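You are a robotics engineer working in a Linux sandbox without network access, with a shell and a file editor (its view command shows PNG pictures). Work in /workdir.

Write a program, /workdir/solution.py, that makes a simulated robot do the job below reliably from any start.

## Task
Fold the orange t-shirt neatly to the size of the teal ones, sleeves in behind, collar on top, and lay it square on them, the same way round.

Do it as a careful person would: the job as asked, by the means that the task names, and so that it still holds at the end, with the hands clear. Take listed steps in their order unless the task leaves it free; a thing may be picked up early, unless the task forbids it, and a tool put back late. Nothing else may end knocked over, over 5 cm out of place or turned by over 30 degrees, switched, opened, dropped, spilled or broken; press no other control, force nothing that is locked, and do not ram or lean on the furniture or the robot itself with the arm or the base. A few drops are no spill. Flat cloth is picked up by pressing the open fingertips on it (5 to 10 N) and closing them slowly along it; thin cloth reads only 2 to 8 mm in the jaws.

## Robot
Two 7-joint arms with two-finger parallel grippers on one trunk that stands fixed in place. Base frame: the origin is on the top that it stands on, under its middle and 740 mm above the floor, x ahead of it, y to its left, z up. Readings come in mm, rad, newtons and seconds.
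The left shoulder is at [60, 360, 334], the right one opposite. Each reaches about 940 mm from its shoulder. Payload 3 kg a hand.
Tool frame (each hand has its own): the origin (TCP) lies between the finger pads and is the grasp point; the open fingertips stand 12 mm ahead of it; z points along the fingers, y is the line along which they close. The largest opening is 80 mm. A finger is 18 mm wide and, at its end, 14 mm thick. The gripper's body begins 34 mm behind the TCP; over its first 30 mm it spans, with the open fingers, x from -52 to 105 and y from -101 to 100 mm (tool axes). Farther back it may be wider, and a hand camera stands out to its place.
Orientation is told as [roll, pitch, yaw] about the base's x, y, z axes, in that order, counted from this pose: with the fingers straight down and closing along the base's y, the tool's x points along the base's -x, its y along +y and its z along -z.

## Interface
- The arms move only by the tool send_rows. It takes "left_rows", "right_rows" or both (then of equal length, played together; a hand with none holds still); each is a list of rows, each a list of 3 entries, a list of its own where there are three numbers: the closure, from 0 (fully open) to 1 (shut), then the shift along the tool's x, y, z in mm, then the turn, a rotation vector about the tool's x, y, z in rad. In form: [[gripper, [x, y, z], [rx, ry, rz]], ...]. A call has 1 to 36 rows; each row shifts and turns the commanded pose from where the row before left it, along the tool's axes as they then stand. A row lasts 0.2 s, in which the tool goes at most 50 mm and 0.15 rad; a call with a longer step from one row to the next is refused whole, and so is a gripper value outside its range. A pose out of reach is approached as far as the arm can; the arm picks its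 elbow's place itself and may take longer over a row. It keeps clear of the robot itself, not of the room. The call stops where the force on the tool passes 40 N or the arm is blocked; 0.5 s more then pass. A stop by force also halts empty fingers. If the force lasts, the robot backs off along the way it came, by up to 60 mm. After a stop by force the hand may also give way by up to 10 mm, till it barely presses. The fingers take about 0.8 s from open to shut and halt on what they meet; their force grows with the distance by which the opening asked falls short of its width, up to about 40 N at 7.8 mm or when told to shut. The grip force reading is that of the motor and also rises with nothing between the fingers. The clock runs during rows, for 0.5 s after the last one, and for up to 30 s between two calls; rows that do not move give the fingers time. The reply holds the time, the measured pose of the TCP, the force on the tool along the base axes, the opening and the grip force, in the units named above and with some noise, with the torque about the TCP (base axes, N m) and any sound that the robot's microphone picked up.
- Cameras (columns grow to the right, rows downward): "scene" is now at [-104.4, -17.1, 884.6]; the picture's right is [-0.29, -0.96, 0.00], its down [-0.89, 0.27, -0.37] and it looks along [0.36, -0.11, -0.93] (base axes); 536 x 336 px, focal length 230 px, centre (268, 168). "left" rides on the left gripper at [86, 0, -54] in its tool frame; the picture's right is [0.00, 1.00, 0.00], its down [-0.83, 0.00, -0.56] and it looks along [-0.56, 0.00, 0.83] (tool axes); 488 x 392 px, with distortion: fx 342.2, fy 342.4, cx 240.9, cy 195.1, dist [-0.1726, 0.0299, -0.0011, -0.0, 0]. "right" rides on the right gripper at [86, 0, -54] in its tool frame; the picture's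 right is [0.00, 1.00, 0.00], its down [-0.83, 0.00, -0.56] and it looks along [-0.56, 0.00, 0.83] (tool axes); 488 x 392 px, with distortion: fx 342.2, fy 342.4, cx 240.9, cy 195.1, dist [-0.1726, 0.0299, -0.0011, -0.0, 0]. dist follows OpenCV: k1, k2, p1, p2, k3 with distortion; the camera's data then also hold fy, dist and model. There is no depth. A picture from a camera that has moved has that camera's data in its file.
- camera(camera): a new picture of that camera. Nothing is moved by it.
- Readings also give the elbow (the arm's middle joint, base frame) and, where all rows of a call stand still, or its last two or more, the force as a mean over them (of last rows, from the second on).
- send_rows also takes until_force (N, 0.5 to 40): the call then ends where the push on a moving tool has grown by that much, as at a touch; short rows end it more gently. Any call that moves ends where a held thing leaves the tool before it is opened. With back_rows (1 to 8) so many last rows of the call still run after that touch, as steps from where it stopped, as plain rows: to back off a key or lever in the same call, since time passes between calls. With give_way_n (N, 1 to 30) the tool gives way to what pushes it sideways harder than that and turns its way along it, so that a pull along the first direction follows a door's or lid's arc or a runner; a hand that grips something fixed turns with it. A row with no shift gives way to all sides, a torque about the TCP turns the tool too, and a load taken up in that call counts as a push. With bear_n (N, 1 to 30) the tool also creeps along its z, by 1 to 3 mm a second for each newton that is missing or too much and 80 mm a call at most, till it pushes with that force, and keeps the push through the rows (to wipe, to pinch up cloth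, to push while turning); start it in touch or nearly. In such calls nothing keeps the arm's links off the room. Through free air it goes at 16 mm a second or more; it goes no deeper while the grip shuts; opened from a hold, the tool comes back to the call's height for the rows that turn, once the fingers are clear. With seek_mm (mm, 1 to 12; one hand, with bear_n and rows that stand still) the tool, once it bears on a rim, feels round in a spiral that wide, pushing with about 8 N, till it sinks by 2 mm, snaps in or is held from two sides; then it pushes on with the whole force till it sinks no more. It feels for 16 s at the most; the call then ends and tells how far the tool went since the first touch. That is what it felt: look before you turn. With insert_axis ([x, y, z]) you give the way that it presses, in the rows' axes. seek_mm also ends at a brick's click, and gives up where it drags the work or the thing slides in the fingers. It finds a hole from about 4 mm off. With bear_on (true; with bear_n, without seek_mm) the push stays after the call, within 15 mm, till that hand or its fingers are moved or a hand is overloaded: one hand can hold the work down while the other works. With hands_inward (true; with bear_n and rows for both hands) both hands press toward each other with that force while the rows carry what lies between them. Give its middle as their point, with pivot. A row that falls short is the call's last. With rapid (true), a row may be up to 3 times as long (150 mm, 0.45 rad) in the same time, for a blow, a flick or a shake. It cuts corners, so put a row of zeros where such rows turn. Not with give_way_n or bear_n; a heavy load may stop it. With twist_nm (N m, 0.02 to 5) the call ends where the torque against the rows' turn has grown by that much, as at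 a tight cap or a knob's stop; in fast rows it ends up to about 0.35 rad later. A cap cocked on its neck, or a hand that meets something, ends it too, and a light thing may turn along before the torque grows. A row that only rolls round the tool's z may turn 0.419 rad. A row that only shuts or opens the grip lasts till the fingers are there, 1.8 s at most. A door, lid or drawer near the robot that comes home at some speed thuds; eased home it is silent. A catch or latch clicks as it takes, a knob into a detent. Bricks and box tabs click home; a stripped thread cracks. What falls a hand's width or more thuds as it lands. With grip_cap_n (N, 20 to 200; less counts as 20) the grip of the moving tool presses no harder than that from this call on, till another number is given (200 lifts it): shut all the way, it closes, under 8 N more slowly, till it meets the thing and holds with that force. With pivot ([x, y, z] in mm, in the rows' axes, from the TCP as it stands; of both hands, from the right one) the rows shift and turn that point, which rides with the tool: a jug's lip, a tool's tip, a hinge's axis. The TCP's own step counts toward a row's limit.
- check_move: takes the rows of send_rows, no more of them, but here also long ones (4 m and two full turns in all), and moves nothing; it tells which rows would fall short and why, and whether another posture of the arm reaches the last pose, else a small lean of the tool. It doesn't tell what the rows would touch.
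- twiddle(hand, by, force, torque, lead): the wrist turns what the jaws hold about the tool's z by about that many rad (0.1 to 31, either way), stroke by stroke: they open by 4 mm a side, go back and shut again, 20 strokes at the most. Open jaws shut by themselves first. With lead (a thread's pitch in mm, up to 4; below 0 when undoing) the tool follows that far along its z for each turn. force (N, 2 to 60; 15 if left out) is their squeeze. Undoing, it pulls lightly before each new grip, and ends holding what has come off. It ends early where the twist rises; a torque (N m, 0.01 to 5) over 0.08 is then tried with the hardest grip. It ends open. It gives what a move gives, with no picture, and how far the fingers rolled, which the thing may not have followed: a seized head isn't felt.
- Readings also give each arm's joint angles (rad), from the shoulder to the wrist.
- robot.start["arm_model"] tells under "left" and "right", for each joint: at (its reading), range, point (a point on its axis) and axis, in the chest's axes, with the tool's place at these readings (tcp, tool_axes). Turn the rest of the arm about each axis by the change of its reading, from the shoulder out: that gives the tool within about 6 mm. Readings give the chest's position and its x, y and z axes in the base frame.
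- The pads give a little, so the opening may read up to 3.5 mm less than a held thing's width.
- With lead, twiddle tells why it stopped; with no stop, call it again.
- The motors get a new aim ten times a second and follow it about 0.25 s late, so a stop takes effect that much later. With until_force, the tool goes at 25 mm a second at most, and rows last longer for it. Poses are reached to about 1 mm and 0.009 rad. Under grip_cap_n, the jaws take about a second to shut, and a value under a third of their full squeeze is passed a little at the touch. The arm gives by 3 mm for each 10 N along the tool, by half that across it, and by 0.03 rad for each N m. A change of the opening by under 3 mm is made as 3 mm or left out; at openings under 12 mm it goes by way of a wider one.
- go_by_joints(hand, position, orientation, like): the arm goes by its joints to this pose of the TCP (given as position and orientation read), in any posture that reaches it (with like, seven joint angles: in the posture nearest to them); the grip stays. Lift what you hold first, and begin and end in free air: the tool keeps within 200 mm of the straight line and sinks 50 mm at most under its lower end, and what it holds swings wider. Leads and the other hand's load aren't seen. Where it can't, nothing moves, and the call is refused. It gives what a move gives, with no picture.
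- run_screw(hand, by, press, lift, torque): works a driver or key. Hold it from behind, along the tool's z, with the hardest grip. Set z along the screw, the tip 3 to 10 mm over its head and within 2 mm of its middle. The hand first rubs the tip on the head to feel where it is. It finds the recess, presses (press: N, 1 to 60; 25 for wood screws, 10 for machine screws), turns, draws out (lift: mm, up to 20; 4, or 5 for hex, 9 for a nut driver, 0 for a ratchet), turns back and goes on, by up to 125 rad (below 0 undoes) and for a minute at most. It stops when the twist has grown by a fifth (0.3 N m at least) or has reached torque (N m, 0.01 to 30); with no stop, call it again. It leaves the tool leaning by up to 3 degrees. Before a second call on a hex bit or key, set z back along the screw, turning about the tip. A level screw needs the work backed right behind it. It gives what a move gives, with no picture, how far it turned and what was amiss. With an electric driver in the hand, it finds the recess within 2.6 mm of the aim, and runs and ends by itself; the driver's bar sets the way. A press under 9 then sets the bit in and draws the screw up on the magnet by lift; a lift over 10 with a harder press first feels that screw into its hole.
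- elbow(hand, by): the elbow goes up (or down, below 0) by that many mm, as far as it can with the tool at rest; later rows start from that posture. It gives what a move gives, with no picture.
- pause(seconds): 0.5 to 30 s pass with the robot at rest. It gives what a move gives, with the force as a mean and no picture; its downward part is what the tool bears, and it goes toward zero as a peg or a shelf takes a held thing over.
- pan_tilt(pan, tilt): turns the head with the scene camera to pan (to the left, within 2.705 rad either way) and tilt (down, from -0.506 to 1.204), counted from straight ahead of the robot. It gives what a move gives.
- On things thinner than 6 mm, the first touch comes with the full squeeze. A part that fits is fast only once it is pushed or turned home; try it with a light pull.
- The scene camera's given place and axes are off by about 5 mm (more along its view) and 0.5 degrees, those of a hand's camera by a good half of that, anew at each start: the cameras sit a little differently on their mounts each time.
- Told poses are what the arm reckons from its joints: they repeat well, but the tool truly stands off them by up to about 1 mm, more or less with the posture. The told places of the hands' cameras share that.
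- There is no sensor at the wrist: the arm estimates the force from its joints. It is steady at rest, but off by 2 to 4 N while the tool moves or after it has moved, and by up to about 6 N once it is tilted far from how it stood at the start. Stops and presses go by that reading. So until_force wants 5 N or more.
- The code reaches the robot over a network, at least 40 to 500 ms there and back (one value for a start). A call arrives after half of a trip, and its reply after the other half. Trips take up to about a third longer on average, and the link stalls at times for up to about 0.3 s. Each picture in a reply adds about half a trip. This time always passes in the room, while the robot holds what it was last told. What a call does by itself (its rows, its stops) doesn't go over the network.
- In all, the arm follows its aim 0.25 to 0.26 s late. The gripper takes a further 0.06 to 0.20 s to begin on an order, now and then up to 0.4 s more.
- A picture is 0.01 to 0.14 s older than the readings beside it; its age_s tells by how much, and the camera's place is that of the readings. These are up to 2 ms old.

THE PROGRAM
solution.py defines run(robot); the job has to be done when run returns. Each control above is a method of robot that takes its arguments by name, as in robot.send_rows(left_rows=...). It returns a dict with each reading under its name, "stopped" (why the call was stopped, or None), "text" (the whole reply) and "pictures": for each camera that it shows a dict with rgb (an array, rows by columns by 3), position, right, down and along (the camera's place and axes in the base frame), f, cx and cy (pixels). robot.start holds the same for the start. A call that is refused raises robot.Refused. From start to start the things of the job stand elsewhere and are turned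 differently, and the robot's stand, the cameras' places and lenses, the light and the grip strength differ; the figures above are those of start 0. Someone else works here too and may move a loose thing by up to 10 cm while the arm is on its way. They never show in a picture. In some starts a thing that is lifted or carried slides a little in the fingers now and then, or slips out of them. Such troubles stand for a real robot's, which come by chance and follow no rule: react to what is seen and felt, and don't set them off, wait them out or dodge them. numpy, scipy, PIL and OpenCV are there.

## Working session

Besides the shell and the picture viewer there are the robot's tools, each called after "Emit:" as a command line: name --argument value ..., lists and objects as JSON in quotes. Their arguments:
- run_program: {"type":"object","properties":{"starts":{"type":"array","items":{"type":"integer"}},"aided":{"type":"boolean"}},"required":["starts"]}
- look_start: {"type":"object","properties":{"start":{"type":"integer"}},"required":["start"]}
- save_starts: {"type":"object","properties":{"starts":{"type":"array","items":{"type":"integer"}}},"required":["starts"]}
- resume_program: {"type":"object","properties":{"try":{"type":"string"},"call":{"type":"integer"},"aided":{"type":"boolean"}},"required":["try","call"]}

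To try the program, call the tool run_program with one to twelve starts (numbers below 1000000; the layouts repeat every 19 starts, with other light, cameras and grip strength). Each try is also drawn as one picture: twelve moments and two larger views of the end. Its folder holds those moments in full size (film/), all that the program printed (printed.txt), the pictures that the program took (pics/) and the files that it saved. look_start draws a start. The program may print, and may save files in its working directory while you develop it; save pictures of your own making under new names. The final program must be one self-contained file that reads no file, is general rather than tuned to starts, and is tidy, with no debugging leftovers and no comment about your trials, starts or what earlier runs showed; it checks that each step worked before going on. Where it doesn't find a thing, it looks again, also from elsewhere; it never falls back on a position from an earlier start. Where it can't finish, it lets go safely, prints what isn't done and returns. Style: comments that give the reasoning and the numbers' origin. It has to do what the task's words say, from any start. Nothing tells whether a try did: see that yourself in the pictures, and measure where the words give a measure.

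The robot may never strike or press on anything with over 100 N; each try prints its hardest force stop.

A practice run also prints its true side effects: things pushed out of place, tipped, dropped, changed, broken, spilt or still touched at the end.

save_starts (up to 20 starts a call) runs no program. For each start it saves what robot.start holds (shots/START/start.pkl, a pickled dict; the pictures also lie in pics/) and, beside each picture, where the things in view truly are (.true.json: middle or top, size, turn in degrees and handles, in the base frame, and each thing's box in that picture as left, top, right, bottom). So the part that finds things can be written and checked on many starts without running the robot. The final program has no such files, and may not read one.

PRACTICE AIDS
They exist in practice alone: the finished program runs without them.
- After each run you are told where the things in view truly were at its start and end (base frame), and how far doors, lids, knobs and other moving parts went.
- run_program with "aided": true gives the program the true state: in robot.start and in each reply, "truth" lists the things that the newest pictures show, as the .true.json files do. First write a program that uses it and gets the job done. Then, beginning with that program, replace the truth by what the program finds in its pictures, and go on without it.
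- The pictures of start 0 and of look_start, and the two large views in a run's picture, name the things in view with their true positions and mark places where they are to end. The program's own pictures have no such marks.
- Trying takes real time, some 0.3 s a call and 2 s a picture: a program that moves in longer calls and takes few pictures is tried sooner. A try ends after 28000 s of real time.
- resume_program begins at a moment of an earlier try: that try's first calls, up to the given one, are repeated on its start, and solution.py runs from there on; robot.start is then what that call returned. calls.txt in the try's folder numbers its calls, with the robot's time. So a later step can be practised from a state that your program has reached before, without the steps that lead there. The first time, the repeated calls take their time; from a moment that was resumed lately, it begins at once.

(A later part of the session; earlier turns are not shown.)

```bash
cd /workdir/src; cat c_arms.py e_fold.py
```

```text
# ------------------------------------------------------------------ moving

class Arms:
    """Turns waypoints into rows and keeps track of what the hands were told."""

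    def __init__(self, robot):
        self.robot = robot
        self.last = robot.start
        self.aim = {hand: self.pose(hand) for hand in SIDE}
        self.told = {hand: self.gap(hand) if self.gap(hand) > 20 else 0.0 for hand in SIDE}
        self.trim = {}  # how far a camera is off its told place, along its right and down

    def pose(self, hand):
        axes = tool_axes(*self.last[hand + "_orientation"])
        return vec(*self.last[hand + "_position"]) + TIP * axes[:, 2], axes

    def gap(self, hand):
        return self.last[hand + "_finger_gap"]

    def holds(self, hand):
        """Shut on nothing the jaws read 0; on one fold of this cloth, over 1 mm."""
        return self.told[hand] == 0 and 0.6 < self.gap(hand) < 20

    def picture(self, camera):
        picture = dict(self.robot.camera(camera=camera)["pictures"][camera])
        shift = self.trim.get(camera, vec(0, 0)) @ [picture["right"], picture["down"]]
        picture["position"] = picture["position"] + shift
        return picture

    def _steps(self, ways, pace):
        """Cut waypoints (tip, axes, opening, least rows; None keeps) into rows."""
        now = {hand: (*self.aim[hand], self.told[hand]) for hand in ways}
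        steps = {hand: [] for hand in ways}
        for points in zip(*ways.values()):
            count, legs = 1, {}
            for hand, point in zip(ways, points):
                *goal, least = (list(point) + [None] * 3)[:4]
                tip, axes, opening = (old if new is None else new for old, new in zip(now[hand], goal))
                tip = vec(*tip)
                turn = Rotation.from_matrix(now[hand][1].T @ axes).as_rotvec()
                count = max(count, least or 1, norm(tip - now[hand][0]) / pace, norm(turn) / 0.14)
                legs[hand] = (now[hand], tip, turn, opening)
                now[hand] = (tip, axes, opening)
            count = int(np.ceil(count))
            for hand, ((tip0, axes0, opening0), tip, turn, opening) in legs.items():
                for part in np.arange(1, count + 1) / count:
                    steps[hand].append((tip0 + (tip - tip0) * part,
                                        axes0 @ Rotation.from_rotvec(turn * part).as_matrix(),
                                        opening0 + (opening - opening0) * part))
        return steps

    def _rows(self, hand, steps):
        tip0, axes0 = self.aim[hand]
        rows = []
        for tip, axes, opening in steps:
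            shift = tip - TIP * axes[:, 2] - (tip0 - TIP * axes0[:, 2])
            rows.append([float(np.clip(1 - opening / 80, 0, 1)), (axes0.T @ shift).tolist(),
                         Rotation.from_matrix(axes0.T @ axes).as_rotvec().tolist()])
            tip0, axes0 = tip, axes
        return rows

    def can(self, ways):
        steps = self._steps(ways, 1e4)
        reply = self.robot.check_move(**{hand + "_rows": self._rows(hand, s[:36]) for hand, s in steps.items()})
        return "every row is in reach" in reply["text"]

    def move(self, ways, pace=44, slack=12):
        """Follow the waypoints of one hand or both, at `pace` mm a row."""
        steps = self._steps(ways, pace)
        while any(steps.values()):
            part = {hand: s[:36] for hand, s in steps.items()}
            steps = {hand: s[36:] for hand, s in steps.items()}
            self.last = self.robot.send_rows(**{hand + "_rows": self._rows(hand, s) for hand, s in part.items()})
            miss = max(norm(self.pose(hand)[0] - s[-1][0]) for hand, s in part.items())
            for hand, s in part.items():
                self.aim[hand], self.told[hand] = s[-1][:2], s[-1][2]
            if self.last["stopped"] or miss > slack:
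                for hand in part:
                    self.aim[hand] = self.pose(hand)
                raise Trouble(self.last["stopped"] or "a hand fell short of its goal")

    def carry(self, ways, pace=36):
        self.move(ways, pace, slack=25)
        if not all(self.holds(hand) for hand in ways):
            raise Trouble("the cloth slipped out of the fingers")

    def jump(self, hand, tip, axes):
        """Go through free air by the joints, into the elbow-up posture."""
        tip = vec(*tip)
        try:
            self.last = self.robot.go_by_joints(
                hand=hand, position=(tip - TIP * axes[:, 2]).tolist(),
                orientation=Rotation.from_matrix(axes @ DOWN).as_euler("xyz").tolist(),
                like=posture(hand, tip, axes))
        except self.robot.Refused:
            return False
        there = norm(self.pose(hand)[0] - tip) < 10
        self.aim[hand] = (tip, axes) if there else self.pose(hand)
        return there

    def park(self, hand):
        """Out to the hand's own side, clear of the other arm and of its camera's view."""
        tip = vec(440, SIDE[hand] * 480, 320)
        if norm(self.pose(hand)[0] - tip) > 20:
            self.jump(hand, tip, tool_axes(yaw=-SIDE[hand] * 0.5))

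    def grips(self, hand, place, across, yaw):
        """Tool axes that close level along a direction at a place, nearest to a yaw first."""
        found = []
        for turned in (heading(across) - np.pi / 2, heading(across) + np.pi / 2):
            toward = left_of(across) * np.sign(left_of(across) @ (place - SHOULDER[hand]))
            axes = eased(hand, (*place, 40), tool_axes(yaw=turned), toward)
            joints = posture(hand, (*place, 0), axes)
            # The camera stands out 105 mm, 66 mm behind the fingertips: it has to
            # clear the table and the head's mast.
            camera = vec(*place, 0) + 105 * axes[:, 0] - 66 * axes[:, 2]
            if joints[3] < 3.0 and camera[2] > 22 and axes[2, 2] < -0.8 and -3.0 < joints[6] < 1.7:
                found.append((abs(wrap(turned - yaw)) + 9 * (norm(camera[:2]) < 110), axes))
        return [axes for _, axes in sorted(found, key=lambda pair: pair[0])]

    def hover(self, hand, place, across, yaw=None, turns=(0, 0.35, -0.35, 0.7, -0.7, 1.1, -1.1, 1.57)):
        """Bring a hand over a place, closing along a direction or as near to it as it can."""
        yaw = SIDE[hand] * CAMERA_OUT if yaw is None else yaw
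        for turn in turns:
            for axes in self.grips(hand, place, way(heading(across) + turn), yaw):
                if self.jump(hand, (*place, 130), axes) and self.can({hand: [((*place, 0),)]}):
                    return
        raise Trouble("the %s hand can't reach the cloth there" % hand)

    def yielding(self, ways, pace=44):
        """A move in touch with the cloth, where a stop by force does no harm."""
        try:
            self.move(ways, pace)
        except Trouble:
            pass

    def press(self, places, opening, floor=0.0):
        """From above: set the open fingertips on the cloth with 5 to 10 N.

        The arm gives 3 mm for 10 N, so a goal level with the table presses about
        right; where the force has not risen the hand goes a little deeper.
        """
        level = {hand: floor + 1 + 9 * abs(self.aim[hand][1][2, 0]) + opening / 2 * abs(self.aim[hand][1][2, 1])
                 for hand in places}
        self.move({hand: [((*p, level[hand] + 50), None, opening), ((*p, level[hand] + 14),)]
                   for hand, p in places.items()})
        free = {hand: self.last[hand + "_ft_force"][2] for hand in places}
        self.yielding({hand: [((*p, level[hand]), None, None, 3), (None,)] for hand, p in places.items()})
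        for _ in range(2):
            light = {hand: self.last[hand + "_ft_force"][2] - free[hand] < 3 for hand in places}
            if any(light.values()) and not self.last["stopped"]:
                self.yielding({hand: [(self.aim[hand][0] - [0, 0, 2 * light[hand]],), (None,)] for hand in places})

    def shut(self, hands):
        for _ in range(3):  # a stop by force halts the fingers, so they are told again
            self.yielding({hand: [(None, None, 0.0)] for hand in hands})
            if max(self.gap(hand) for hand in hands) < 16:
                break
        if not all(self.holds(hand) for hand in hands):
            raise Missed("a pinch came up empty")

    def pinch(self, places, opening, floor=0.0):
        self.press(places, opening, floor)
        self.shut(places)

    def scoop(self, hand, place, inward, opening, floor=0.0):
        """Pinch an edge with the inner finger standing still, so that it pins the cloth."""
        self.press({hand: place}, opening, floor)
        self.yielding({hand: [(self.aim[hand][0] + [*((opening / 2 - 6) * inward), -1], None, 12.0, 5),
                              (None, None, 0.0)]})
        if self.last["stopped"] or not self.holds(hand):
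            self.shut([hand])

    def let_go(self, hands, opening=44.0):
        """Open, and rise clear of the cloth, a little toward each hand's own side."""
        self.yielding({hand: [(None, None, opening)] for hand in hands})
        self.move({hand: [(self.aim[hand][0] + [10, SIDE[hand] * 20, 90], None, opening)] for hand in hands}, slack=40)


# ----------------------------------------------------------------- folding

CREASE = 92.0  # from the shirt's middle: half the width of a teal shirt
TAPER = 6.0    # the creases draw together by this much in 90 mm, so that the flaps' lower parts hang shut
SPAN = 130.0   # between the hands at the shoulders
HEM = 20.0     # from the pile's near edge: the collar then hides the hem, and the fold comes over the far edge
TAUT = 324.0   # from the hem to hands that drag the strip 155 mm over the pile
ROLL = 0.33    # parts the two grippers' bodies at the shoulders and keeps their cameras off the table


class Folding:
    """The shirt lies on its front, collar far: sleeves in, then collar over hem."""

    def __init__(self, arms, table):
        self.arms, self.table = arms, table
        self.neck = None

    def fold_sleeves(self):
        for side in (-1, 1):
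            again(self.arms, self.fold_sleeve, side)
        cloth = self.measure()
        self.table.cloth_outline = cloth.outline
        _, _, across = self.upper_part(cloth, 45, 170)
        log('strip', across.min(), across.max())
        if abs(across).max() > CREASE + 22:
            raise Trouble("a sleeve has fallen back out")

    def measure(self):
        view, cloth = self.table.look("right")
        upper = cloth.points[cloth.points[:, 0] > cloth.points[:, 0].max() - 200]
        self.neck, self.turn, misfit = collar(cloth, upper.mean(0) if self.neck is None else self.neck, AHEAD)
        log('collar', self.neck, self.turn, misfit, view.kite(cloth))
        if view.kite(cloth)[0] is not None:
            raise Trouble("the shirt does not lie on its front")
        if misfit > 7:
            raise Trouble("the collar does not lie flat")
        return cloth

    def upper_part(self, cloth, first, last):
        """The outline between two distances from the collar: as it lies, and down and across."""
        offset = cloth.outline - self.neck
        down, across = -offset @ way(self.turn), offset @ left_of(way(self.turn))
        part = (down > first) & (down < last)
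        return cloth.outline[part], down[part], across[part]

    def fold_sleeve(self, side):
        """The far arm, which has room to lean, turns a sleeve over the back like a page.

        The pinch swings about the crease and comes down 18 mm short, so that the
        shirt stays put; a crease can be drawn in afterwards, but not pushed out.
        """
        arms, hand, cloth = self.arms, "left" if side < 0 else "right", self.measure()
        outline, _, across = self.upper_part(cloth, 112, 140)
        inward, reach = -side * left_of(way(self.turn)), (side * across).max()
        if reach < 150:
            raise Trouble("a sleeve lies under the shirt")
        edge = outline[np.argmax(side * across)]
        log('sleeve', side, reach, edge)
        arms.park(other(hand))
        arms.hover(hand, edge + 14 * inward, inward, 0.0)
        self.table.check_unmoved(hand, cloth, edge)
        arms.scoop(hand, edge + 14 * inward, inward, 40)
        crease, flap = edge + (reach - CREASE) * inward, reach - 30 - CREASE
        axes, arc = arms.aim[hand][1], []

        def held(place, height, angle):
            tip = vec(*place[:2], height)
            return tip, eased(hand, tip, lean(inward, angle) @ axes, AHEAD)

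        for part in np.linspace(0, 1, 7)[1:]:
            radius, angle = flap - 18 * part, np.pi * part
            height = max(radius * np.sin(angle), min(0.45 * flap, 36))
            arc.append(held(crease - radius * np.cos(angle) * inward, height, 0.4 * part))
        # Held high, the crease is a wide loop that spreads once it is let go.
        arms.carry({hand: arc + [held(arc[-1][0], 20, 0.2)]}, 35)
        self.set_crease(hand, side)
        end, leaning = held(arms.aim[hand][0], 28, 0.42)
        arms.yielding({hand: [(end, leaning), (None, None, 30.0), (end + [*(15 * inward), 14], None, 64.0)]})
        tip = end + [*(30 * inward), 100]
        arms.move({hand: [(end + [*(25 * inward), 45],), (tip, eased(hand, tip, axes, AHEAD))]}, slack=50)

    def set_crease(self, hand, side):
        """Draw the held flap in while the other hand watches the crease, 70 and 160 mm from the collar.

        The crease halves the line from where the pinch took the sleeve, some 125 mm
        from the collar and 230 mm away, to where it holds it now.
        """
        arms, ahead = self.arms, way(self.turn)
        outward = side * left_of(ahead)
        effect = np.array([[0.5, (down - 125) / 230] for down in (70, 160)])
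        for _ in range(3):
            view = self.table.view_from(other(hand), *(self.neck - 130 * ahead + 280 * outward), 400, 6)
            cloth = self.table.cloth_in(view)
            creases = vec(*((side * self.upper_part(cloth, down - 12, down + 12)[2]).max(initial=0) for down in (70, 160)))
            excess = creases - [CREASE, CREASE - TAPER]
            if creases.min() < 70:  # the gripper hides one of them
                excess[:] = excess.max()
            log('crease', side, creases)
            if excess.max() < 4:
                return
            pull = np.clip(np.linalg.solve(effect, excess), [0, -20], [45, 20])
            tip = arms.aim[hand][0] + [*(pull[1] * ahead - pull[0] * outward), 0]
            arms.carry({hand: [(tip, eased(hand, tip, arms.aim[hand][1], AHEAD))]}, 20)

    def take_shoulders(self):
        """Straddle the shoulder line just inside each crease, deep enough to catch the flap.

        Rolled, the camera of the hand beside the pile would dip onto it. So that hand
        pinches upright, and rises a little before it makes room for the other.
        """
        arms, table = self.arms, self.table
        cloth = self.measure()
        ahead, first = way(self.turn), "left" if table.side > 0 else "right"
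        second, outward = other(first), table.side * left_of(way(self.turn))
        places = {hand: self.neck - 37 * ahead + side * SPAN / 2 * left_of(ahead) for hand, side in SIDE.items()}

        def rolled(hand, tip, roll):
            axes = lean(SIDE[hand] * left_of(ahead), roll) @ tool_axes(yaw=self.turn + SIDE[hand] * CAMERA_OUT)
            return tip, eased(hand, tip, axes, AHEAD)

        for hand, tip, roll in ((second, (*(places[second] - 90 * outward), 140), ROLL), (first, (*places[first], 130), 0)):
            if not arms.jump(hand, *rolled(hand, tip, roll)):
                raise Trouble("the %s hand can't reach the shoulder" % hand)
        table.check_unmoved(first, cloth, places[first])
        arms.move({first: [((*places[first], 75), rolled(first, (*places[first], 20), 0)[1])]})
        arms.pinch({first: places[first]}, 74)
        arms.carry({first: [((*places[first], 22),), rolled(first, (*(places[first] - 3 * outward), 36), ROLL)]}, 15)
        arms.move({second: [((*places[second], 75), rolled(second, (*places[second], 20), ROLL)[1])]})
        arms.pinch({second: places[second]}, 74)

    def head_error(self):
        """How far the head's camera misplaces the pile, which a hand has seen from right above."""
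        for hand in SIDE:
            self.arms.park(hand)
        teal = Patch(View(self.arms.picture("scene"), PILE_TOP / 2).teal)
        error = Box(teal, self.table.pile.top).middle - self.table.pile.middle if teal.area > 30000 else vec(0, 0)
        log('head error', error, teal.area)
        return error if norm(error) < 30 else vec(0, 0)

    def lower_half(self, origin, turn):
        """Where the hem lies and where the sides, as the head sees them."""
        view = View(self.arms.picture("scene"), PILE_TOP + 6)
        along = (PLACES - origin) @ way(turn)
        cloth = Patch(view.orange & (along > -90) & (along < 120))
        if not cloth.area:
            raise Trouble("the hem does not lie on the pile")
        offsets = cloth.points - origin
        hem, sides = np.percentile(offsets @ way(turn), 2), np.percentile(offsets @ left_of(way(turn)), [0.5, 99.5])
        log('lower half', round(hem), sides.round())
        return hem, sides

    def fold_over(self, error):
        """Hang the strip, so that its flaps fall shut; lay its hem half on the pile, and the collar on that.

        The hem is set down a little short and drawn up over the pile's edge, which
        flattens it and sets its place. Then the hands come back on an arc about the fold.
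        """
        arms, table = self.arms, self.table
        turn, half = pose_of(table.pile)[2], SPAN / 2
        origin = vec(*(table.pile.middle - table.pile.length / 2 * way(turn)), PILE_TOP)
        x = arms.aim["left"][0][0]
        arms.carry(side_by_side(arms, [(x - 5, half, 70), (x - 30, half, 270), (max(x - 60, origin[0]), half, 500, 0.45)],
                                (0, self.neck[1], 0), 0.0, (ROLL, ROLL)))

        def follow(points, pace, aside=0.0, more=0.0, twist=0.0):
            """Points: from the pile's near edge, over its top, and the wrists' least lean."""
            rolls = ROLL + more + table.side * vec(-0.13, 0.13)  # the wrist nearer to its shoulder needs the room
            arms.carry(side_by_side(arms, [(x, half, z, least) for x, z, least in points],
                                    origin + [*(aside * left_of(way(turn))), 0], turn, rolls, twist), pace)

        short, aside = 5.0, 0.0
        for n, cupped in enumerate(((0.0, 0.0), (0.0, 0.0), (0.2, 0.3), (0.2, 0.5))):
            # Leaning far ahead, the wrists keep the elbows from swinging back off the table.
            follow([(150, 330, 0.4)] * (n > 0) + [(15 - short, 458, 0.6)] + [(-short, z, 0.6) for z in (450, 445, 440)],
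                   30, aside, *cupped)
            follow([(15 - short, 400, 0.55), (70, 345, 0.45)], 30, aside, *cupped)
            follow([(200, 235, 0.3), (TAUT + HEM - 8, 155, 0.25)], 26, aside / 4)
            hem, sides = self.lower_half(origin[:2] + error, turn)
            if abs(sides).max() < 103 and hem < HEM + 16:
                break
            short += max(hem - HEM, 0)
            if np.ptp(sides) < 212:
                aside = np.clip(aside - sides.mean(), -24, 24)
        if hem < HEM - 8:
            follow([(TAUT + HEM - 8 + min(HEM - hem, 50), 155, 0.25)], 16, aside / 4)
            self.lower_half(origin[:2] + error, turn)
        follow([(250, 180, 0.25), (205, 160, 0.35), (150, 112, 0.35)], 30)
        follow([(110, 72, 0.35), (84, 46, 0.35), (66, 33, 0.35)], 24)
        back = -vec(*way(turn), 0)
        arms.yielding({hand: [(arms.aim[hand][0] + 18 * back + [0, 0, 5], None, 60.0, 4), (None,)] for hand in SIDE})
        clear = {hand: arms.aim[hand][0] + [10, side * 20, 110] for hand, side in SIDE.items()}
        arms.move({hand: [(tip - [10, side * 17, 55],), (tip, eased(hand, tip, arms.aim[hand][1], AHEAD))]
                   for (hand, side), tip in zip(SIDE.items(), clear.values())}, slack=60)

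    def stroke(self, height):
        """The pinches leave the shoulders curled up: two open fingers brush them flat toward the collar."""
        arms, pile = self.arms, self.table.pile
        hand = "right" if self.table.side > 0 else "left"
        arms.park(other(hand))
        axes = lean(-pile.top, 0.15) @ tool_axes(yaw=heading(pile.top))
        points = [(vec(*(pile.middle + along * pile.top), PILE_TOP + z), axes, 80.0) for along, z in
                  ((0, 110), (0, height + 16), (25, height), (140, height - 4), (140, 110))]
        if not arms.jump(hand, *points[0][:2]):
            raise Trouble("the %s hand can't reach the collar" % hand)
        arms.yielding({hand: points[:4]}, 20)
        arms.yielding({hand: points[4:]})

    def faults(self):
        """How the folded shirt differs from the pile under it, in mm at each of its four edges."""
        pile = self.table.pile
        view = self.table.view_from("right" if self.table.side > 0 else "left", *pile.middle, 400, PILE_TOP + 18)
        cloth = Patch(view.orange)
        offsets = cloth.points - pile.middle
        edges = [np.percentile(offsets @ d, 99.8) - size for d, size in
                 ((pile.top, 117), (-pile.top, 110), (pile.side, 93), (-pile.side, 93))]
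        neck, turn, misfit = collar(cloth, pile.middle, pile.top)
        log('edges', np.round(edges), 'collar', np.round([(neck - pile.middle) @ pile.top, (neck - pile.middle) @ pile.side]),
            round(wrap(turn - heading(pile.top)), 2), round(misfit, 1))
        return edges
```

```bash
cd /workdir/src; cat d_spread.py
```

```text
# ------------------------------------------------------------- the table

# The flat shirt, as its pictures measure it: from the collar to the hem, across
# the body, and between the places where two hands pinch its cuffs.
LENGTH, WIDTH, CUFF_SPAN = 450.0, 320.0, 430.0
PILE_TOP = 42.0  # two shirts of 21 mm
AHEAD = vec(1, 0)


class Table:
    """What is known of the place of work, and the ways to look at it."""

    def __init__(self, arms):
        self.arms = arms
        self.edge, self.free_edge, self.wall = 480.0, False, np.inf
        self.pile = self.home = None
        self.cloth_outline = np.zeros((0, 2))  # as last seen
        self.side = 1    # of the pile: left or right
        self.lane = 0.0  # y of the line along which the shirt is laid out

    def view_from(self, hand, x, y, z, height=3.0):
        """Look straight down from a hand; a pitch of 0.59 undoes its camera's slant."""
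        arms = self.arms
        if not arms.holds(other(hand)):
            arms.park(other(hand))
        # The fingers go 105 mm beyond the place, out of the way; the camera stands 35 mm short of them.
        swing = heading(vec(x, y) - SHOULDER[hand])
        yaw = swing if SIDE[hand] * swing > 0 else 0.0
        out = max(norm(vec(x, y) + 105 * way(yaw) - SHOULDER[hand]), 340)
        tip = vec(*(SHOULDER[hand] + out * unit(vec(x, y) + 105 * way(yaw) - SHOULDER[hand])), z)
        axes = tool_axes(pitch=0.59, yaw=yaw)
        if norm(arms.pose(hand)[0] - tip) > 30 and not arms.jump(hand, tip, axes):
            arms.park(hand)
            arms.jump(hand, tip, axes)
        return View(arms.picture(hand), height)

    def cloth_in(self, view):
        return Patch(view.orange & (PLACES[..., 0] > -120) & (PLACES[..., 0] < self.edge + 40))

    def look(self, hand, y=None, height=3.0):
        """A view of the whole lane, and the shirt in it."""
        view = self.view_from(hand, max(self.edge - 175, 215), self.lane if y is None else y, 440, height)
        cloth = self.cloth_in(view)
        if cloth.area < 8000:
            raise Trouble("the shirt is not where it was laid")
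        return view, cloth

    def trim_camera(self, view):
        """Look again from the same place, turned by a quarter: a camera that is off shows the heap elsewhere."""
        arms, first = self.arms, view.picture
        height = arms.aim["right"][0][2]
        yaws = heading(first["down"]) + vec(1.5, -1.2, 1.0, -0.8)
        if not any(arms.jump("right", (*(first["position"][:2] + 35 * way(yaw)), height), tool_axes(pitch=0.59, yaw=yaw))
                   for yaw in yaws):
            return view
        view, second = View(arms.picture("right")), view
        axes = [np.array([v.picture["right"][:2], v.picture["down"][:2]]).T for v in (view, second)]
        error = np.linalg.solve(axes[0] - axes[1], self.cloth_in(view).middle - self.cloth_in(second).middle)
        log('trim', error)
        if norm(error) > 10:  # no mount is that far off: the heap has been moved
            return view
        arms.trim["right"] = -error
        return View(arms.picture("right"))

    def floor(self, place):
        return PILE_TOP if self.pile.outside(place) < 0 else 0.0

    def find_shirt(self):
        """Search the table, then look from right above, where a heap's height doesn't shift its outline."""
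        for hand, y in (("right", 0), ("right", -250), ("left", 300), ("left", 560)):
            cloth = self.cloth_in(self.view_from(hand, 270, y, 440))
            if cloth.area > 8000:
                hand = "right" if cloth.middle[1] < 230 else "left"
                view = self.view_from(hand, max(cloth.middle[0], 195), cloth.middle[1],
                                      380 + 60 * (cloth.area > 45000), 3 + self.floor(cloth.middle))
                if hand == "right" and hand not in self.arms.trim and not self.floor(cloth.middle):
                    view = self.trim_camera(view)
                return view, self.cloth_in(view)
        raise Trouble("the orange shirt is nowhere to be seen")

    def find_pile(self, expected=None, loaded=False):
        """Search from where it should be, until a view from above shows all of it."""
        tries = [vec(300, 430), vec(180, 600), vec(280, 100), vec(250, -200), vec(300, -430)]
        if self.pile:
            tries.insert(0, self.pile.middle)
        if expected is not None:
            tries.insert(0, expected[:2])
        for place in tries:
            for _ in range(2):
                view = self.view_from("left" if place[1] > 60 else "right", *place, 400, PILE_TOP - 10 + 15 * loaded)
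                teal = Patch(view.teal | view.orange & loaded)
                if teal.area < 4000:
                    break
                whole = view.seen[morph(teal.mask, cv2.MORPH_DILATE, 6)].all()
                if whole and teal.area > 27000 and norm(teal.middle - place) < 130:
                    self.pile = Box(teal, self.pile.top if loaded and expected is None else -way(expected[2]) if loaded else None)
                    return view
                place = teal.middle
        raise Trouble("the teal shirts are nowhere to be seen")

    def farthest_pile(self):
        """The x up to which the pile's middle is safe: over the table, and with room for a hand behind it."""
        return self.edge - (62 if self.free_edge else 115)

    def survey(self):
        """Find the pile, the table's far edge, and a lane with room for the sleeves."""
        self.arms.robot.pan_tilt(pan=0.0, tilt=1.15)
        for hand, (tip, _) in self.arms.aim.items():  # a hand may start close to a wall
            if tip[0] > 480:
                self.arms.yielding({hand: [((480, tip[1], max(tip[2], 250)),)]})
        self.find_pile()
        self.home = pose_of(self.pile)
        view = self.view_from("right", 290, 0, 440, 0)
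        self.edge, self.free_edge = View(self.arms.picture("scene"), 0).far_edge()
        closer, free = view.far_edge()  # the head's camera errs by up to 25 mm
        self.edge = closer if free and abs(closer - self.edge) < 45 else self.edge - 20
        if not self.free_edge:
            self.wall, self.edge = self.edge, self.edge - 100  # the gripper's body has to stay off the wall
        # Both hands work best before the robot's middle, so the lane leaves that to the pile,
        # as far as the table is deep enough for an arm to work right before its own shoulder.
        self.side = 1 if self.pile.middle[1] > 0 else -1
        self.lane = -self.side * float(np.interp(self.edge, [350, 400, 450, 490], [0, 40, 80, 100]))

    def check_unmoved(self, hand, cloth, place):
        """The hovering hand has to see the cloth around a place as it was seen before."""
        view = View(self.arms.picture(hand))
        near = view.seen & (np.linalg.norm(PLACES - place, axis=-1) < 50) & (view.light > np.log(45))
        near &= ~morph(cloth.mask, cv2.MORPH_GRADIENT, 10)
        if near.sum() > 100 and np.mean(view.orange[near] != cloth.mask[near]) > 0.3:
            raise Missed("the shirt has been moved")


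def again(arms, step, *values):
    """Do a step that begins with a look; after a missed pinch, let go and do it anew."""
    for _ in range(2):
        try:
            return step(*values)
        except Missed:
            arms.let_go([hand for hand in SIDE if arms.aim[hand][0][2] < 100])
    return step(*values)


def side_by_side(arms, points, origin, turn=0.0, rolls=(0.0, 0.0), twist=0.0):
    """Waypoints (along, half span, height, least lean) for two hands that close along a line.

    The line starts at `origin` and heads by `turn`. The cameras point outward;
    `rolls` part the left and the right wrist over a narrow span.
    """
    ways, ahead = {hand: [] for hand in SIDE}, way(turn)
    last = {hand: arms.aim[hand][0] for hand in SIDE}
    for along, half, height, *least in points:
        goal = {hand: vec(*(along * ahead + side * half * left_of(ahead)), height) + origin for hand, side in SIDE.items()}
        count = int(np.ceil(max(max(norm(goal[h] - last[h]) for h in SIDE), 1) / 108))
        for (hand, side), roll in zip(SIDE.items(), rolls):
            upright = lean(side * left_of(ahead), roll) @ tool_axes(yaw=turn + side * (CAMERA_OUT + twist))
            for part in np.arange(1, count + 1) / count:
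                tip = last[hand] + (goal[hand] - last[hand]) * part
                ways[hand].append((tip, eased(hand, tip, upright, ahead, *least)))
        last = goal
    return ways


# ------------------------------------------------- from a heap to a flat shirt

class Spreading:
    """Cuff, other cuff, hem: each hold shows the corners for the next one."""

    def __init__(self, arms, table):
        self.arms, self.table = arms, table
        self.misses = 0

    def run(self):
        self.take_cuffs()
        self.lay_by_cuffs()
        self.lay_by_hem(again(self.arms, self.take_hem))

    def take(self, hand, cloth, place, across, opening):
        self.arms.hover(hand, place, across)
        self.table.check_unmoved(hand, cloth, place)
        self.arms.pinch({hand: place}, opening, self.table.floor(place))

    def take_corner(self, cloth, corner):
        """Pinch across the last 16 mm of a corner (more after a miss), so that no other layer comes along.

        A fingertip that stands on a thick fold would pass over the thin corner,
        so the hand is turned till both stand as far from the cloth as they can.
        """
        inward = cloth.inward(corner, 30)
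        place, room = corner + (7 + 5 * self.misses) * inward, ndimage.distance_transform_edt(~cloth.mask)
        room -= ndimage.distance_transform_edt(cloth.mask)

        def clearance(across):
            return min(at(room, place + u * across + v * left_of(across)) for u in (-32, -20, 20, 32) for v in (-9, 9))

        ways = [way(heading(inward) + np.pi / 2 + turn) for turn in (0, 0.1, -0.1, 0.2, -0.2, 0.3, -0.3, 0.4, -0.4)]
        self.misses = min(self.misses + 1, 3)
        self.take("right", cloth, place, max(ways, key=clearance), 36)
        self.misses = 0

    def take_loose_corner(self):
        """The corner of a heap that is most likely a cuff's or the hem's: far out and stitched."""
        view, cloth = self.table.find_shirt()
        corners = cloth.corners()
        if not len(corners):
            corners = np.arange(len(cloth.outline))
        stitched = ndimage.maximum_filter1d(stitching(view, cloth), 29, mode="wrap")[corners]
        score = np.linalg.norm(cloth.outline[corners] - cloth.middle, axis=1) + 250 * np.minimum(stitched, 0.05)
        self.take_corner(cloth, cloth.outline[corners[np.argmax(score)]])

    def draw_out(self, twist):
        """Hang the shirt from the right hand and drag it out along the table into a wedge."""
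        arms, table = self.arms, self.table
        x, lane = min(table.edge - 140, 330), max(table.lane, -70)
        start, end = vec(x, lane + 120, 500), vec(340, lane - 300, 60)
        top = vec(max(x, 300), lane + 70, 570)  # from a cuff to the far hem corner is 535 mm
        points = [(tip, eased("right", tip, tool_axes(yaw=np.pi / 2 + twist)))
                  for tip in (top, start, (start + end) / 2, end)]
        arms.carry({"right": [(arms.aim["right"][0] + [0, 0, 110],), points[0], (None, None, None, 3)] + points[1:]}, 42)
        return end[:2]

    def stretch(self):
        """Drag the wedge on till all of it slides: its farthest corner then trails alone."""
        arms = self.arms
        tip, axes = arms.aim["right"]
        arms.carry({"right": [(tip + [0, -100, 50], axes), (tip + [0, -200, 10], axes)]})
        held = arms.aim["right"][0][:2]
        _, cloth = self.table.look("left", held[1] + 400)
        arms.park("left")
        return cloth, cloth.outline[np.argmax(np.linalg.norm(cloth.outline - held, axis=1))]

    def drag_aside(self):
        """Pull the shirt off the pile, or out of whatever state a failed try left, by a pinch well inside it."""
        view, cloth = self.table.find_shirt()
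        depth = CELL * ndimage.distance_transform_edt(cloth.mask & (PLACES[..., 0] < self.table.edge))
        level = np.minimum(depth, abs(self.table.pile.outside(PLACES)) - 10)  # both fingers on the pile, or off it
        places = places_of(level >= min(level.max(), 40))
        place = places[np.argmin(np.linalg.norm(places - [300, self.table.lane], axis=1))]
        self.take("right", cloth, place, AHEAD, 60)
        self.draw_out(0.0)
        self.arms.let_go(["right"])

    def take_cuffs(self):
        """Get the cuffs so that the shirt's front will face away from the robot.

        Dragged by a cuff, the shirt lies open with the print about 240 mm from
        the hand, and the other cuff as far beyond it on the collar's side. If that
        side is the near one, the left hand takes that cuff; if not, the right hand
        changes to it. Any other hold leads to a cuff by way of the farthest corners.
        """
        arms, twist, drags = self.arms, -0.25, 0
        again(arms, self.take_loose_corner)
        for _ in range(12):
            held, drags = self.draw_out(twist), drags + 1
            view, cloth = self.table.look("left", held[1] + 340)
            kite, tail = view.kite(cloth)
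            by_cuff = tail is not None and abs(tail[0]) > 0.7 and 195 < norm(kite - held) < 300
            if by_cuff:
                corner = cloth.extreme(vec(-0.8 * np.sign(tail[0]), 1))
                by_cuff = norm(corner - kite) > 185  # or the sleeve has rolled under
            log('wedge', kite, tail, by_cuff and corner, twist)
            if by_cuff and tail[0] > 0:
                inward = cloth.inward(corner, 35)
                try:
                    return self.take("left", cloth, corner + 15 * inward, inward, 34)
                except Missed:
                    arms.let_go(["left"])
                    arms.park("left")
                    continue
            arms.park("left")
            if not by_cuff and drags < 3 and (kite is None or 195 < norm(kite - held) < 300):
                # Turn the print to the top, or toward the wedge's middle, and drag again.
                if kite is not None:
                    twist += 0.5 * np.sign(kite[0] - cloth.middle[0])
                elif drags == 1:
                    twist = -2.6
                else:
                    drags = 3
                if drags < 3:
                    continue
            twist, drags = -0.25, 0
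            if not by_cuff:
                cloth, corner = self.stretch()
            arms.let_go(["right"])
            try:
                self.take_corner(cloth, corner)
            except Missed:
                arms.let_go(["right"])
                again(arms, self.take_loose_corner)
        raise Trouble("no second sleeve shows")

    def inward_path(self, half, length, goal):
        """Waypoints that drag a hanging cloth in till its end lies at x = goal.

        Over a free edge the end is first dipped and drawn up over it, so that it
        trails; short of a wall it is set down where it hangs.
        """
        table = self.table
        near = max(nearest_x(abs(table.lane) + half) + 30, 185)
        taut = (near, half, height_for(goal - near, length))
        if not table.free_edge:
            return [(goal, half, length - 10), (goal - 60, half, height_for(60, length) - 10), taut]
        low = max(taut[2], length - 170)
        return [(table.edge + 60, half, length - 100), (table.edge - 40, half, low - 30), taut]

    def lay_by_cuffs(self):
        """Stretch the shirt between its cuffs and lay it down with its hem flat near the far edge."""
        arms, table = self.arms, self.table
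        half, out = CUFF_SPAN / 2, table.edge + (60 if table.free_edge else -30)
        arms.carry(side_by_side(arms, [(min(out, 400), half - 25, 330), (out - 40, half, 430), (out, half, 400)],
                                (0, table.lane, 0)), 42)
        path = self.inward_path(half, 365, table.edge - 30)  # the hem hangs up to 365 mm under the cuffs
        x = nearest_x(abs(table.lane) + 100) + 20
        arms.carry(side_by_side(arms, path + [(x + 35, 130, path[-1][2] * 0.7), (x, 100, 50)], (0, table.lane, 0)))
        arms.let_go(SIDE)

    def take_hem(self):
        arms, table = self.arms, self.table
        _, cloth = table.look("right")
        corners = {hand: cloth.extreme(unit((1.3, side))) for hand, side in SIDE.items()}
        hem = corners["left"] - corners["right"]
        line = np.linspace(corners["right"], corners["left"], 30)
        stray = np.linalg.norm(line[:, None] - cloth.outline[None], axis=-1).min(1).max()
        if abs(norm(hem) - WIDTH) > 75 or stray > 35 or abs(hem[0]) > 110:
            raise Trouble("the hem does not lie open")
        inward = {hand: cloth.inward(corner) for hand, corner in corners.items()}
        places = {hand: corners[hand] + 19 * inward[hand] for hand in SIDE}
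        for hand in ("right", "left"):
            arms.hover(hand, places[hand], inward[hand])
        table.check_unmoved("left", cloth, places["left"])
        arms.pinch(places, 36)
        return min(norm(places["left"] - places["right"]) / 2 + 4, WIDTH / 2 - 12)

    def lay_by_hem(self, half):
        """Hang the shirt from its hem and lay it on its front, collar and sleeves flat and far.

        The table is shorter than the shirt, so the hem's end is let down in loose
        folds near the robot; the last hang will shake these out.
        """
        arms, table = self.arms, self.table
        out, goal, length = table.edge + (60 if table.free_edge else -20), table.edge - 20, LENGTH - 25
        x = min(out, 430)
        arms.carry(side_by_side(arms, [(x, half, 120), (x, half, 510), (out, half, 500)], (0, table.lane, 0)), 42)
        path = self.inward_path(half, length, goal)
        if table.free_edge:  # drawn low and far over the edge, the sleeves open out
            path[:2] = [(out, half, 200), (out - 90, half, 70), (max(out - 200, 270), half, 70)]
        x = nearest_x(abs(table.lane) + 120) + 10
        arms.carry(side_by_side(arms, path + [(x, 120, height_for(goal - x, length)), (x, 120, 55)], (0, table.lane, 0)))
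        arms.let_go(SIDE, 36.0)
```

```bash
cd /workdir/src; cat f_slide.py g_main.py t1.py z_dev.py mk.sh
```

```text
# -------------------------------------------------------- sliding the pile

HALF = vec(112, 93)  # of the pile: along it and across it
# For each side (collar, right, fold, left): the distance from the pile's middle at which the fingers
# meet it, their opening, and how far to the right and to the left of its middle they can stand on it.
# At the collar they go, shut, into the hollow between the two peaks.
BEARING = ((112, 0.0, 0, 0), (93, 80.0, -45, 32), (97, 80.0, -28, 28), (88, 80.0, -32, 45))
# What stands on the table: both arms' feet, round in front and wider behind, and the mast's.
FEET = np.array([SHOULDER[hand] + offset for hand in SIDE for offset in
                 [72 * way(angle) for angle in np.arange(-1.2, 1.3, 0.3)] + [(x, y) for x in (10, -60, -130) for y in (-92, 92)]]
                + [(37, y) for y in (-40, 0, 40)])
LEFT_TURN = np.array([[0, 1], [-1, 0]])


def pose_of(box):
    """x, y and the heading from the collar to the fold."""
    return vec(*box.middle, heading(-box.top))


def within(pose, goal, slack):
    return bool((abs(vec(*(pose - goal)[:2], wrap(pose[2] - goal[2]))) < slack).all())


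def room_round(poses, places):
    """The least distance between the pile at some poses and some places."""
    offset = places[None] - poses[:, None, :2]
    cos, sin = np.cos(poses[:, 2:]), np.sin(poses[:, 2:])
    along, across = offset[..., 0] * cos + offset[..., 1] * sin, offset[..., 1] * cos - offset[..., 0] * sin
    return np.maximum(abs(along) - HALF[0], abs(across) - HALF[1]).min()


def strain(hand, fingers, wrists):
    """A low wrist is at ease 290 to 650 mm from its shoulder; the arm has to keep off the other one and the mast."""
    out = np.linalg.norm(wrists - SHOULDER[hand], axis=1)
    room = np.linalg.norm(np.vstack([fingers, wrists]) - SHOULDER[other(hand)], axis=1).min()
    mast = np.linalg.norm(wrists, axis=1).min()
    if out.min() < 226 or out.max() > 780 or room < 190 or mast < 135:
        return np.inf
    return 2 * max(290 - out.min(), 0) + max(out.max() - 650, 0) + 3 * max(220 - mast, 0)


class Push:
    """Two open fingers drive the pile by one of its four sides, along an even arc.

    They slip along the side, so the pile goes square to it, like a cart. The push
    is stable if friction's line of action runs between the fingertips; on a bend
    that line lies outward by 0.7 deep^2 times the curvature.
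    """

    def __init__(self, start, side, chord, turn):
        self.start, self.side, self.chord, self.turn = start, side, chord, turn
        self.deep, self.opening, *self.bearing = BEARING[side]
        self.line = -0.7 * self.deep ** 2 * turn / max(chord, 1e-3)
        spread = 4 + self.opening / 5
        self.steerable = chord > 12 and self.bearing[0] - spread < self.line < self.bearing[1] + spread
        self.end = self.at(1.0) if self.steerable else None

    def at(self, part):
        chord = self.chord * part * np.sinc(part * self.turn / 2 / np.pi) / np.sinc(self.turn / 2 / np.pi)
        return self.start + [*(chord * way(self.start[2] + self.side * np.pi / 2 + part * self.turn / 2)), part * self.turn]

    def price(self, table, obstacles, barred):
        """Choose the hand, its lean and its place on the side; infinite if anything is in the way."""
        poses, best = np.array([self.at(part) for part in np.linspace(0, 1, int(self.chord / 30) + 2)]), np.inf
        if (room_round(poses, obstacles) < min(12, room_round(np.array([self.start, table.home]), obstacles) - 3)
                or poses[:, 0].max() > max(table.farthest_pile(), self.start[0]) + 8
                or abs(poses[:, 1]).max() > max(abs(table.home[1]), 360) + 70):
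            return best
        self.poses = np.vstack([poses[:1], poses])
        ahead = np.stack([way(pose[2] + self.side * np.pi / 2) for pose in self.poses])
        aside = ahead @ LEFT_TURN
        hands = [hand for hand in SIDE if not any(
            (hand, self.side) == failed[:2] and norm(failed[2] - self.start[:2]) < 45 for failed in barred)]
        for shift in set(np.clip(self.line + vec(0, -22, 22), *self.bearing)):
            tips = self.poses[:, :2] - (self.deep + 9) * ahead + shift * aside
            tips[0] -= 32 * ahead[0]  # the fingers come down clear of the side
            fingers = np.vstack([tips + u * (self.opening / 2 + 10) * aside for u in (-1, 0, 1)])
            if np.linalg.norm(fingers[:, None] - obstacles, axis=-1).min() < 20:
                continue
            # Shut fingers may lean sideways too, which keeps the wrist away from its shoulder.
            for tilt, roll in [(tilt, roll) for tilt in (0.45, 0.3) for roll in ((0,) if self.opening else (0, 0.35, -0.35))]:
                wrists = tips + 219 * (np.sin(roll) * aside - np.sin(tilt) * ahead)
                if wrists[:, 0].min() < -150 or wrists[:, 0].max() + 70 > table.wall:
                    continue
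                for hand in hands:
                    price = (200 + self.chord + 2 * abs(self.line - shift) + self.line ** 2 / 20 + 100 * abs(roll)
                             + strain(hand, fingers, wrists))
                    if price < best:
                        best, self.hand, self.tips, self.tilt, self.roll = price, hand, tips, tilt, roll
        return best

    def waypoints(self):
        """The hand's way, for each of the two ways round that its last joint allows, the easier first.

        The wrist trails, so that only the fingertips touch, and their lowest corner stays 2 mm
        over the table: higher up they would ride on the lower shirt's round edge and pin it.
        """
        height, choices = 2 + 9 * np.sin(self.tilt) + 14 * abs(self.roll), []
        for flip in (0, np.pi):
            points, joints = [], []
            for tip, pose in zip(self.tips, self.poses):
                ahead = way(pose[2] + self.side * np.pi / 2)
                axes = lean(left_of(ahead), self.roll) @ lean(-ahead, self.tilt) @ tool_axes(yaw=heading(ahead) + flip)
                points.append((vec(*tip, height), axes))
                # The last joint turns 2.85 rad either way from -0.8; trailing across the arm's plane takes up to 0.6 of that.
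                across = SIDE[self.hand] * left_of(unit(tip - SHOULDER[self.hand])) @ ahead
                joints.append(posture(self.hand, *points[-1])[6] + 0.8 + 0.6 * across)
            if np.ptp(joints) < np.pi:
                choices.append((np.abs(joints).max() + 0.5 * (flip == 0), points))  # behind, the camera hangs low
        return [points for _, points in sorted(choices, key=lambda choice: choice[0])]


def aloft(hand, tip, axes, ahead):
    """Two waypoints up from the table, for a hand that has the pile `ahead` of it.

    Rising, the wrist nears its shoulder; so it also draws away to where it has room, 340 mm from it.
    """
    out = (tip - 219 * axes[:, 2])[:2] - SHOULDER[hand]
    away = unit(out - max(out @ ahead, 0) * ahead) * max(340 - norm(out), 0)
    return [((*(tip[:2] + away / 2), 55), axes), ((*(tip[:2] + away), 125), axes)]


def routes(start, goal, slack):
    """One push that ends near a pose, and pairs of pushes that end on it."""
    turn, offset = wrap(goal[2] - start[2]), goal[:2] - start[:2]
    for side in range(4):
        for bend in turn + slack[2] * vec(0, -0.25, 0.25, -0.5, 0.5):
            push = Push(start, side, offset @ way(start[2] + side * np.pi / 2 + bend / 2), bend)
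            if push.steerable and within(push.end, goal, 0.6 * slack):
                yield [push]
        for bend in {turn, *np.round(np.arange(-1.8, 1.81, 0.15), 2)}:
            for then in range(4):
                first, second = start[2] + side * np.pi / 2 + bend / 2, start[2] + then * np.pi / 2 + (bend + turn) / 2
                if abs(np.sin(second - first)) > 0.05:
                    chords = vec(-offset @ left_of(way(second)), offset @ left_of(way(first))) / np.sin(second - first)
                    route = [Push(start, side, chords[0], bend)]
                    if route[0].steerable:
                        route.append(Push(route[0].end, then, chords[1], turn - bend))
                        if route[1].steerable:
                            yield route


class Sliding:
    """The teal shirts are stiff, so they slide as one, and what lies on them rides along."""

    def __init__(self, arms, table):
        self.arms, self.table = arms, table
        self.touched = False

    def lack(self):
        """The sleeves reach 250 mm from the lane's middle, the gripper that takes one 90 mm more."""
        table = self.table
        return 330 - (table.side * (table.pile.corners()[:, 1] - table.lane)).min()

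    def out_of_lane(self):
        table, pose = self.table, pose_of(self.table.pile)
        x = np.clip(pose[0], 290, table.farthest_pile() - 20)
        self.to(vec(x, pose[1] + table.side * (self.lack() + 30), pose[2]), vec(45, 30, 0.3))

    def beside(self, neck):
        """Bring the pile, its collar toward the robot, as near to the strip as that lets it."""
        table = self.table
        goal = vec(min(table.farthest_pile() - 4, max(table.edge - 145, 315)), neck[1] + table.side * 218, -0.03 * table.side)
        while room_round(goal + [[0, 0, 0], [-60, 0, 0]], table.cloth_outline) < 26:
            goal[1] += table.side * 4
        self.to(goal, vec(22, 17, 0.18))

    def home(self, loaded):
        if self.touched:
            self.to(self.table.home, vec(20, 20, 0.24), loaded)

    def to(self, goal, slack, loaded=False):
        """Push and look by turns, till the pile's x, y and heading are within `slack` of a pose."""
        table, barred = self.table, []
        obstacles = FEET if loaded else np.vstack([FEET, table.cloth_outline[::5]])
        if not self.touched:  # someone may have moved it since the first look
            table.find_pile()
            table.home = pose_of(table.pile)
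        for tries in range(16):
            pose = pose_of(table.pile)
            log('pile', pose.round(2).tolist(), 'goal', goal.round(2).tolist(), table.pile.length.round(), table.pile.width.round())
            if within(pose, goal, slack * (1.6 if len(barred) > 1 or tries > 9 else 1)):
                return
            push = self.plan(pose, goal, slack, obstacles, barred)
            expected = self.drive(push)
            if expected is not None:
                self.touched = True
                table.find_pile(expected, loaded)
            if norm(table.pile.middle - pose[:2]) < 6:
                barred.append((push.hand, push.side, pose[:2]))
        raise Trouble("the pile can't be slid into place")

    def plan(self, start, goal, slack, obstacles, barred):
        """The first push of the cheapest way there.

        A best-first search over a few standard pushes; from each pose that it
        reaches, one or two pushes more may end on the goal.
        """
        best, queue, seen = (np.inf, None), [(0.0, 0, 0.0, start, [])], set()
        for _ in range(40):
            if not queue or queue[0][0] > best[0] - 200:
                break
            _, _, spent, pose, before = heapq.heappop(queue)
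            for route in routes(pose, goal, slack):
                price = spent + sum(200 + push.chord for push in route)
                for push in route:
                    if price < best[0]:
                        price += push.price(self.table, obstacles, barred) - 200 - push.chord
                if price < best[0]:
                    best = (price, before + route)
            for push in (Push(pose, side, chord, chord * curve) for side in range(4) for chord in (45, 90, 160, 250)
                         for curve in (-1 / 120, -1 / 300, 0, 1 / 300, 1 / 120)):
                if push.steerable and spent + 900 < best[0]:
                    cell, price = tuple(np.rint(push.end / [25, 25, 0.15])), spent + push.price(self.table, obstacles, barred)
                    if price < np.inf and cell not in seen:
                        seen.add(cell)
                        guess = 400 + norm(push.end[:2] - goal[:2]) + 700 * max(abs(wrap(push.end[2] - goal[2])) - 0.5, 0)
                        heapq.heappush(queue, (price + guess, len(seen), price, push.end, before + [push]))
        if best[1] is None:
            raise Trouble("there is no way to slide the pile")
        log('route', round(best[0]), [(p.hand[0], p.side, p.tilt, p.roll, round(p.chord), p.end.round(2).tolist()) for p in best[1]])
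        return best[1][0]

    def drive(self, push):
        """Make a push, or as much of it as the arm can, and tell where the pile should be then.

        Over more than 280 mm the elbow would fall behind, and shut fingers don't
        hold the pile straight for more than 140; so long pushes are made in parts.
        """
        arms, hand = self.arms, push.hand
        arms.park(other(hand))
        most = 1 / np.ceil(push.chord / (280 if push.opening else 140))
        for part in (most, most / 2):
            for points in push.waypoints():
                last = 1 + int(np.ceil(part * (len(points) - 2)))
                first_ahead, ahead = (way(push.poses[i][2] + push.side * np.pi / 2) for i in (0, last))
                (start, axes), (half_up, above) = points[0], aloft(hand, *points[0], first_ahead)
                descent = [(*half_up, push.opening), ((*start[:2], 22),), (start, None, None, 2)]

                def retreat(tip, axes):
                    tip = tip - [*(25 * ahead), -8]
                    return [(tip, axes, max(push.opening, 44.0), 2)] + aloft(hand, tip, axes, ahead)

                if arms.jump(hand, *above) and arms.can({hand: descent + points[1:last + 1] + retreat(*points[last])}):
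                    arms.yielding({hand: descent})
                    if not arms.last["stopped"]:
                        arms.yielding({hand: points[1:last + 1]}, 24)
                    arms.yielding({hand: retreat(*arms.aim[hand])})
                    return push.poses[last]
        return None

# ------------------------------------------------------------------ the job

def put_down(arms, table):
    """Free both hands, leaving the shirt on the table."""
    high = [hand for hand in SIDE if arms.holds(hand) and arms.aim[hand][0][2] > 60]
    for hand in SIDE:
        if hand not in high[-1:]:
            arms.yielding({hand: [(None, None, 44.0)]})
            arms.yielding({hand: [(arms.aim[hand][0] + [10, SIDE[hand] * 40, 90 * (arms.aim[hand][0][2] < 200)],)]})
    for hand in high[-1:]:
        arms.park(other(hand))
        x, y = min(table.edge - 140, 330), table.lane + 30 * SIDE[hand]
        axes = tool_axes(yaw=SIDE[hand] * CAMERA_OUT)
        arms.yielding({hand: [(tip, eased(hand, tip, axes)) for tip in
                              (vec(max(x, 300), y, 560), vec(x, y + 80, 480), vec(x, y - 120, 60))]})
        arms.let_go([hand])


def run(robot):
    a=Arms(Spy(robot)); t=Table(a); s=Sliding(a,t); f=Folding(a,t); sp=Spreading(a,t)
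    t.survey(); log('edge',t.edge,t.free_edge,t.lane,t.pile.middle)
    for n in range(2):
        try:
            if n: sp.drag_aside(); log('== aside')
            if s.lack()>0:
                t.cloth_outline=t.find_shirt()[1].outline; s.out_of_lane(); log('== out')
            if n and a.last['time']>130: break
            sp.run(); log('== flat')
            f=Folding(a,t); f.fold_sleeves(); log('== sleeves')
            s.beside(f.neck); log('== beside')
            e=f.head_error()
            again(a,f.take_shoulders); f.fold_over(e); f.faults(); log('== folded')
            f.stroke(32); f.faults(); f.stroke(24); f.faults()
            break
        except Trouble as e:
            log('TROUBLE',e); a.picture('scene'); put_down(a,t)
    try:
        s.home(True); log('== home')
    except Trouble as e:
        log('TROUBLE',e); a.picture('scene')

# ---- development only
import time as _t
def log(*a):
    with open('log.txt','a') as f: print(*a,file=f)
class Spy:
    def __init__(s,r): s._r=r; s.start=r.start; s.Refused=r.Refused; s.t0=_t.time()
    def __getattr__(s,n):
        f=getattr(s._r,n)
        def g(**k):
            t0=getattr(s,'_t',0) if '_t' in s.__dict__ else 0
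            try: L=f(**k)
            except s._r.Refused as e: log('REFUSED',n,k.get('hand'),np.round(k.get('position',0)),str(e)[:160]); raise
            if 'time' in L: s._t=L['time']
            if n=='send_rows' and all(len(v)==1 and v[0][0]==1 for v in k.values()): log('SHUT %.1f'%(L['time']-t0), ' | '.join(l[:200] for l in L['text'].split('\n') if not l.startswith(('left_','right_','chest','head','time')))[:500])
            if n=='camera':
                for t in L.get('truth') or []:
                    if 'orange' in t['name']: log('pic',k['camera'],[[int(x) for x in p] for p in t['own_corners']],t['neck'],t['lies_open'],t['top_z'])
                    elif 'teal' in t['name']: log('  teal',t['centre'],t['yaw'])
            elif n=='check_move':
                if 'every row is in reach' not in L['text']: log('CANT',L['text'][:250].replace('\n',' '))
            else:
                hs=[h for h in SIDE if h+'_rows' in k or k.get('hand')==h]
                def one(h):
                    q=L[h+'_joint angles']; R=tool_axes(*L[h+'_orientation'])
                    return '%s %s F%.0f g%.1f u%.0f q%s'%(h[0],np.round(vec(*L[h+'_position'])+12*R[:,2]).astype(int),L[h+'_ft_force'][2],L[h+'_finger_gap'],-10+316*np.sin(q[1])*np.cos(q[0]),np.round(q,1))
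                log('jump' if n=='go_by_joints' else n[:4],'t=%.1f r=%.0f'%(L['time'],_t.time()-s.t0),*map(one,hs),(L['stopped'] or '')[:90],*[l[:230] for l in L['text'].split('\n') if 'short' in l])
            return L
        return g
cd /workdir/src; cat [a-y]_*.py > core.py; cat core.py z_dev.py $1 > ../solution.py; python -m py_compile ../solution.py
```

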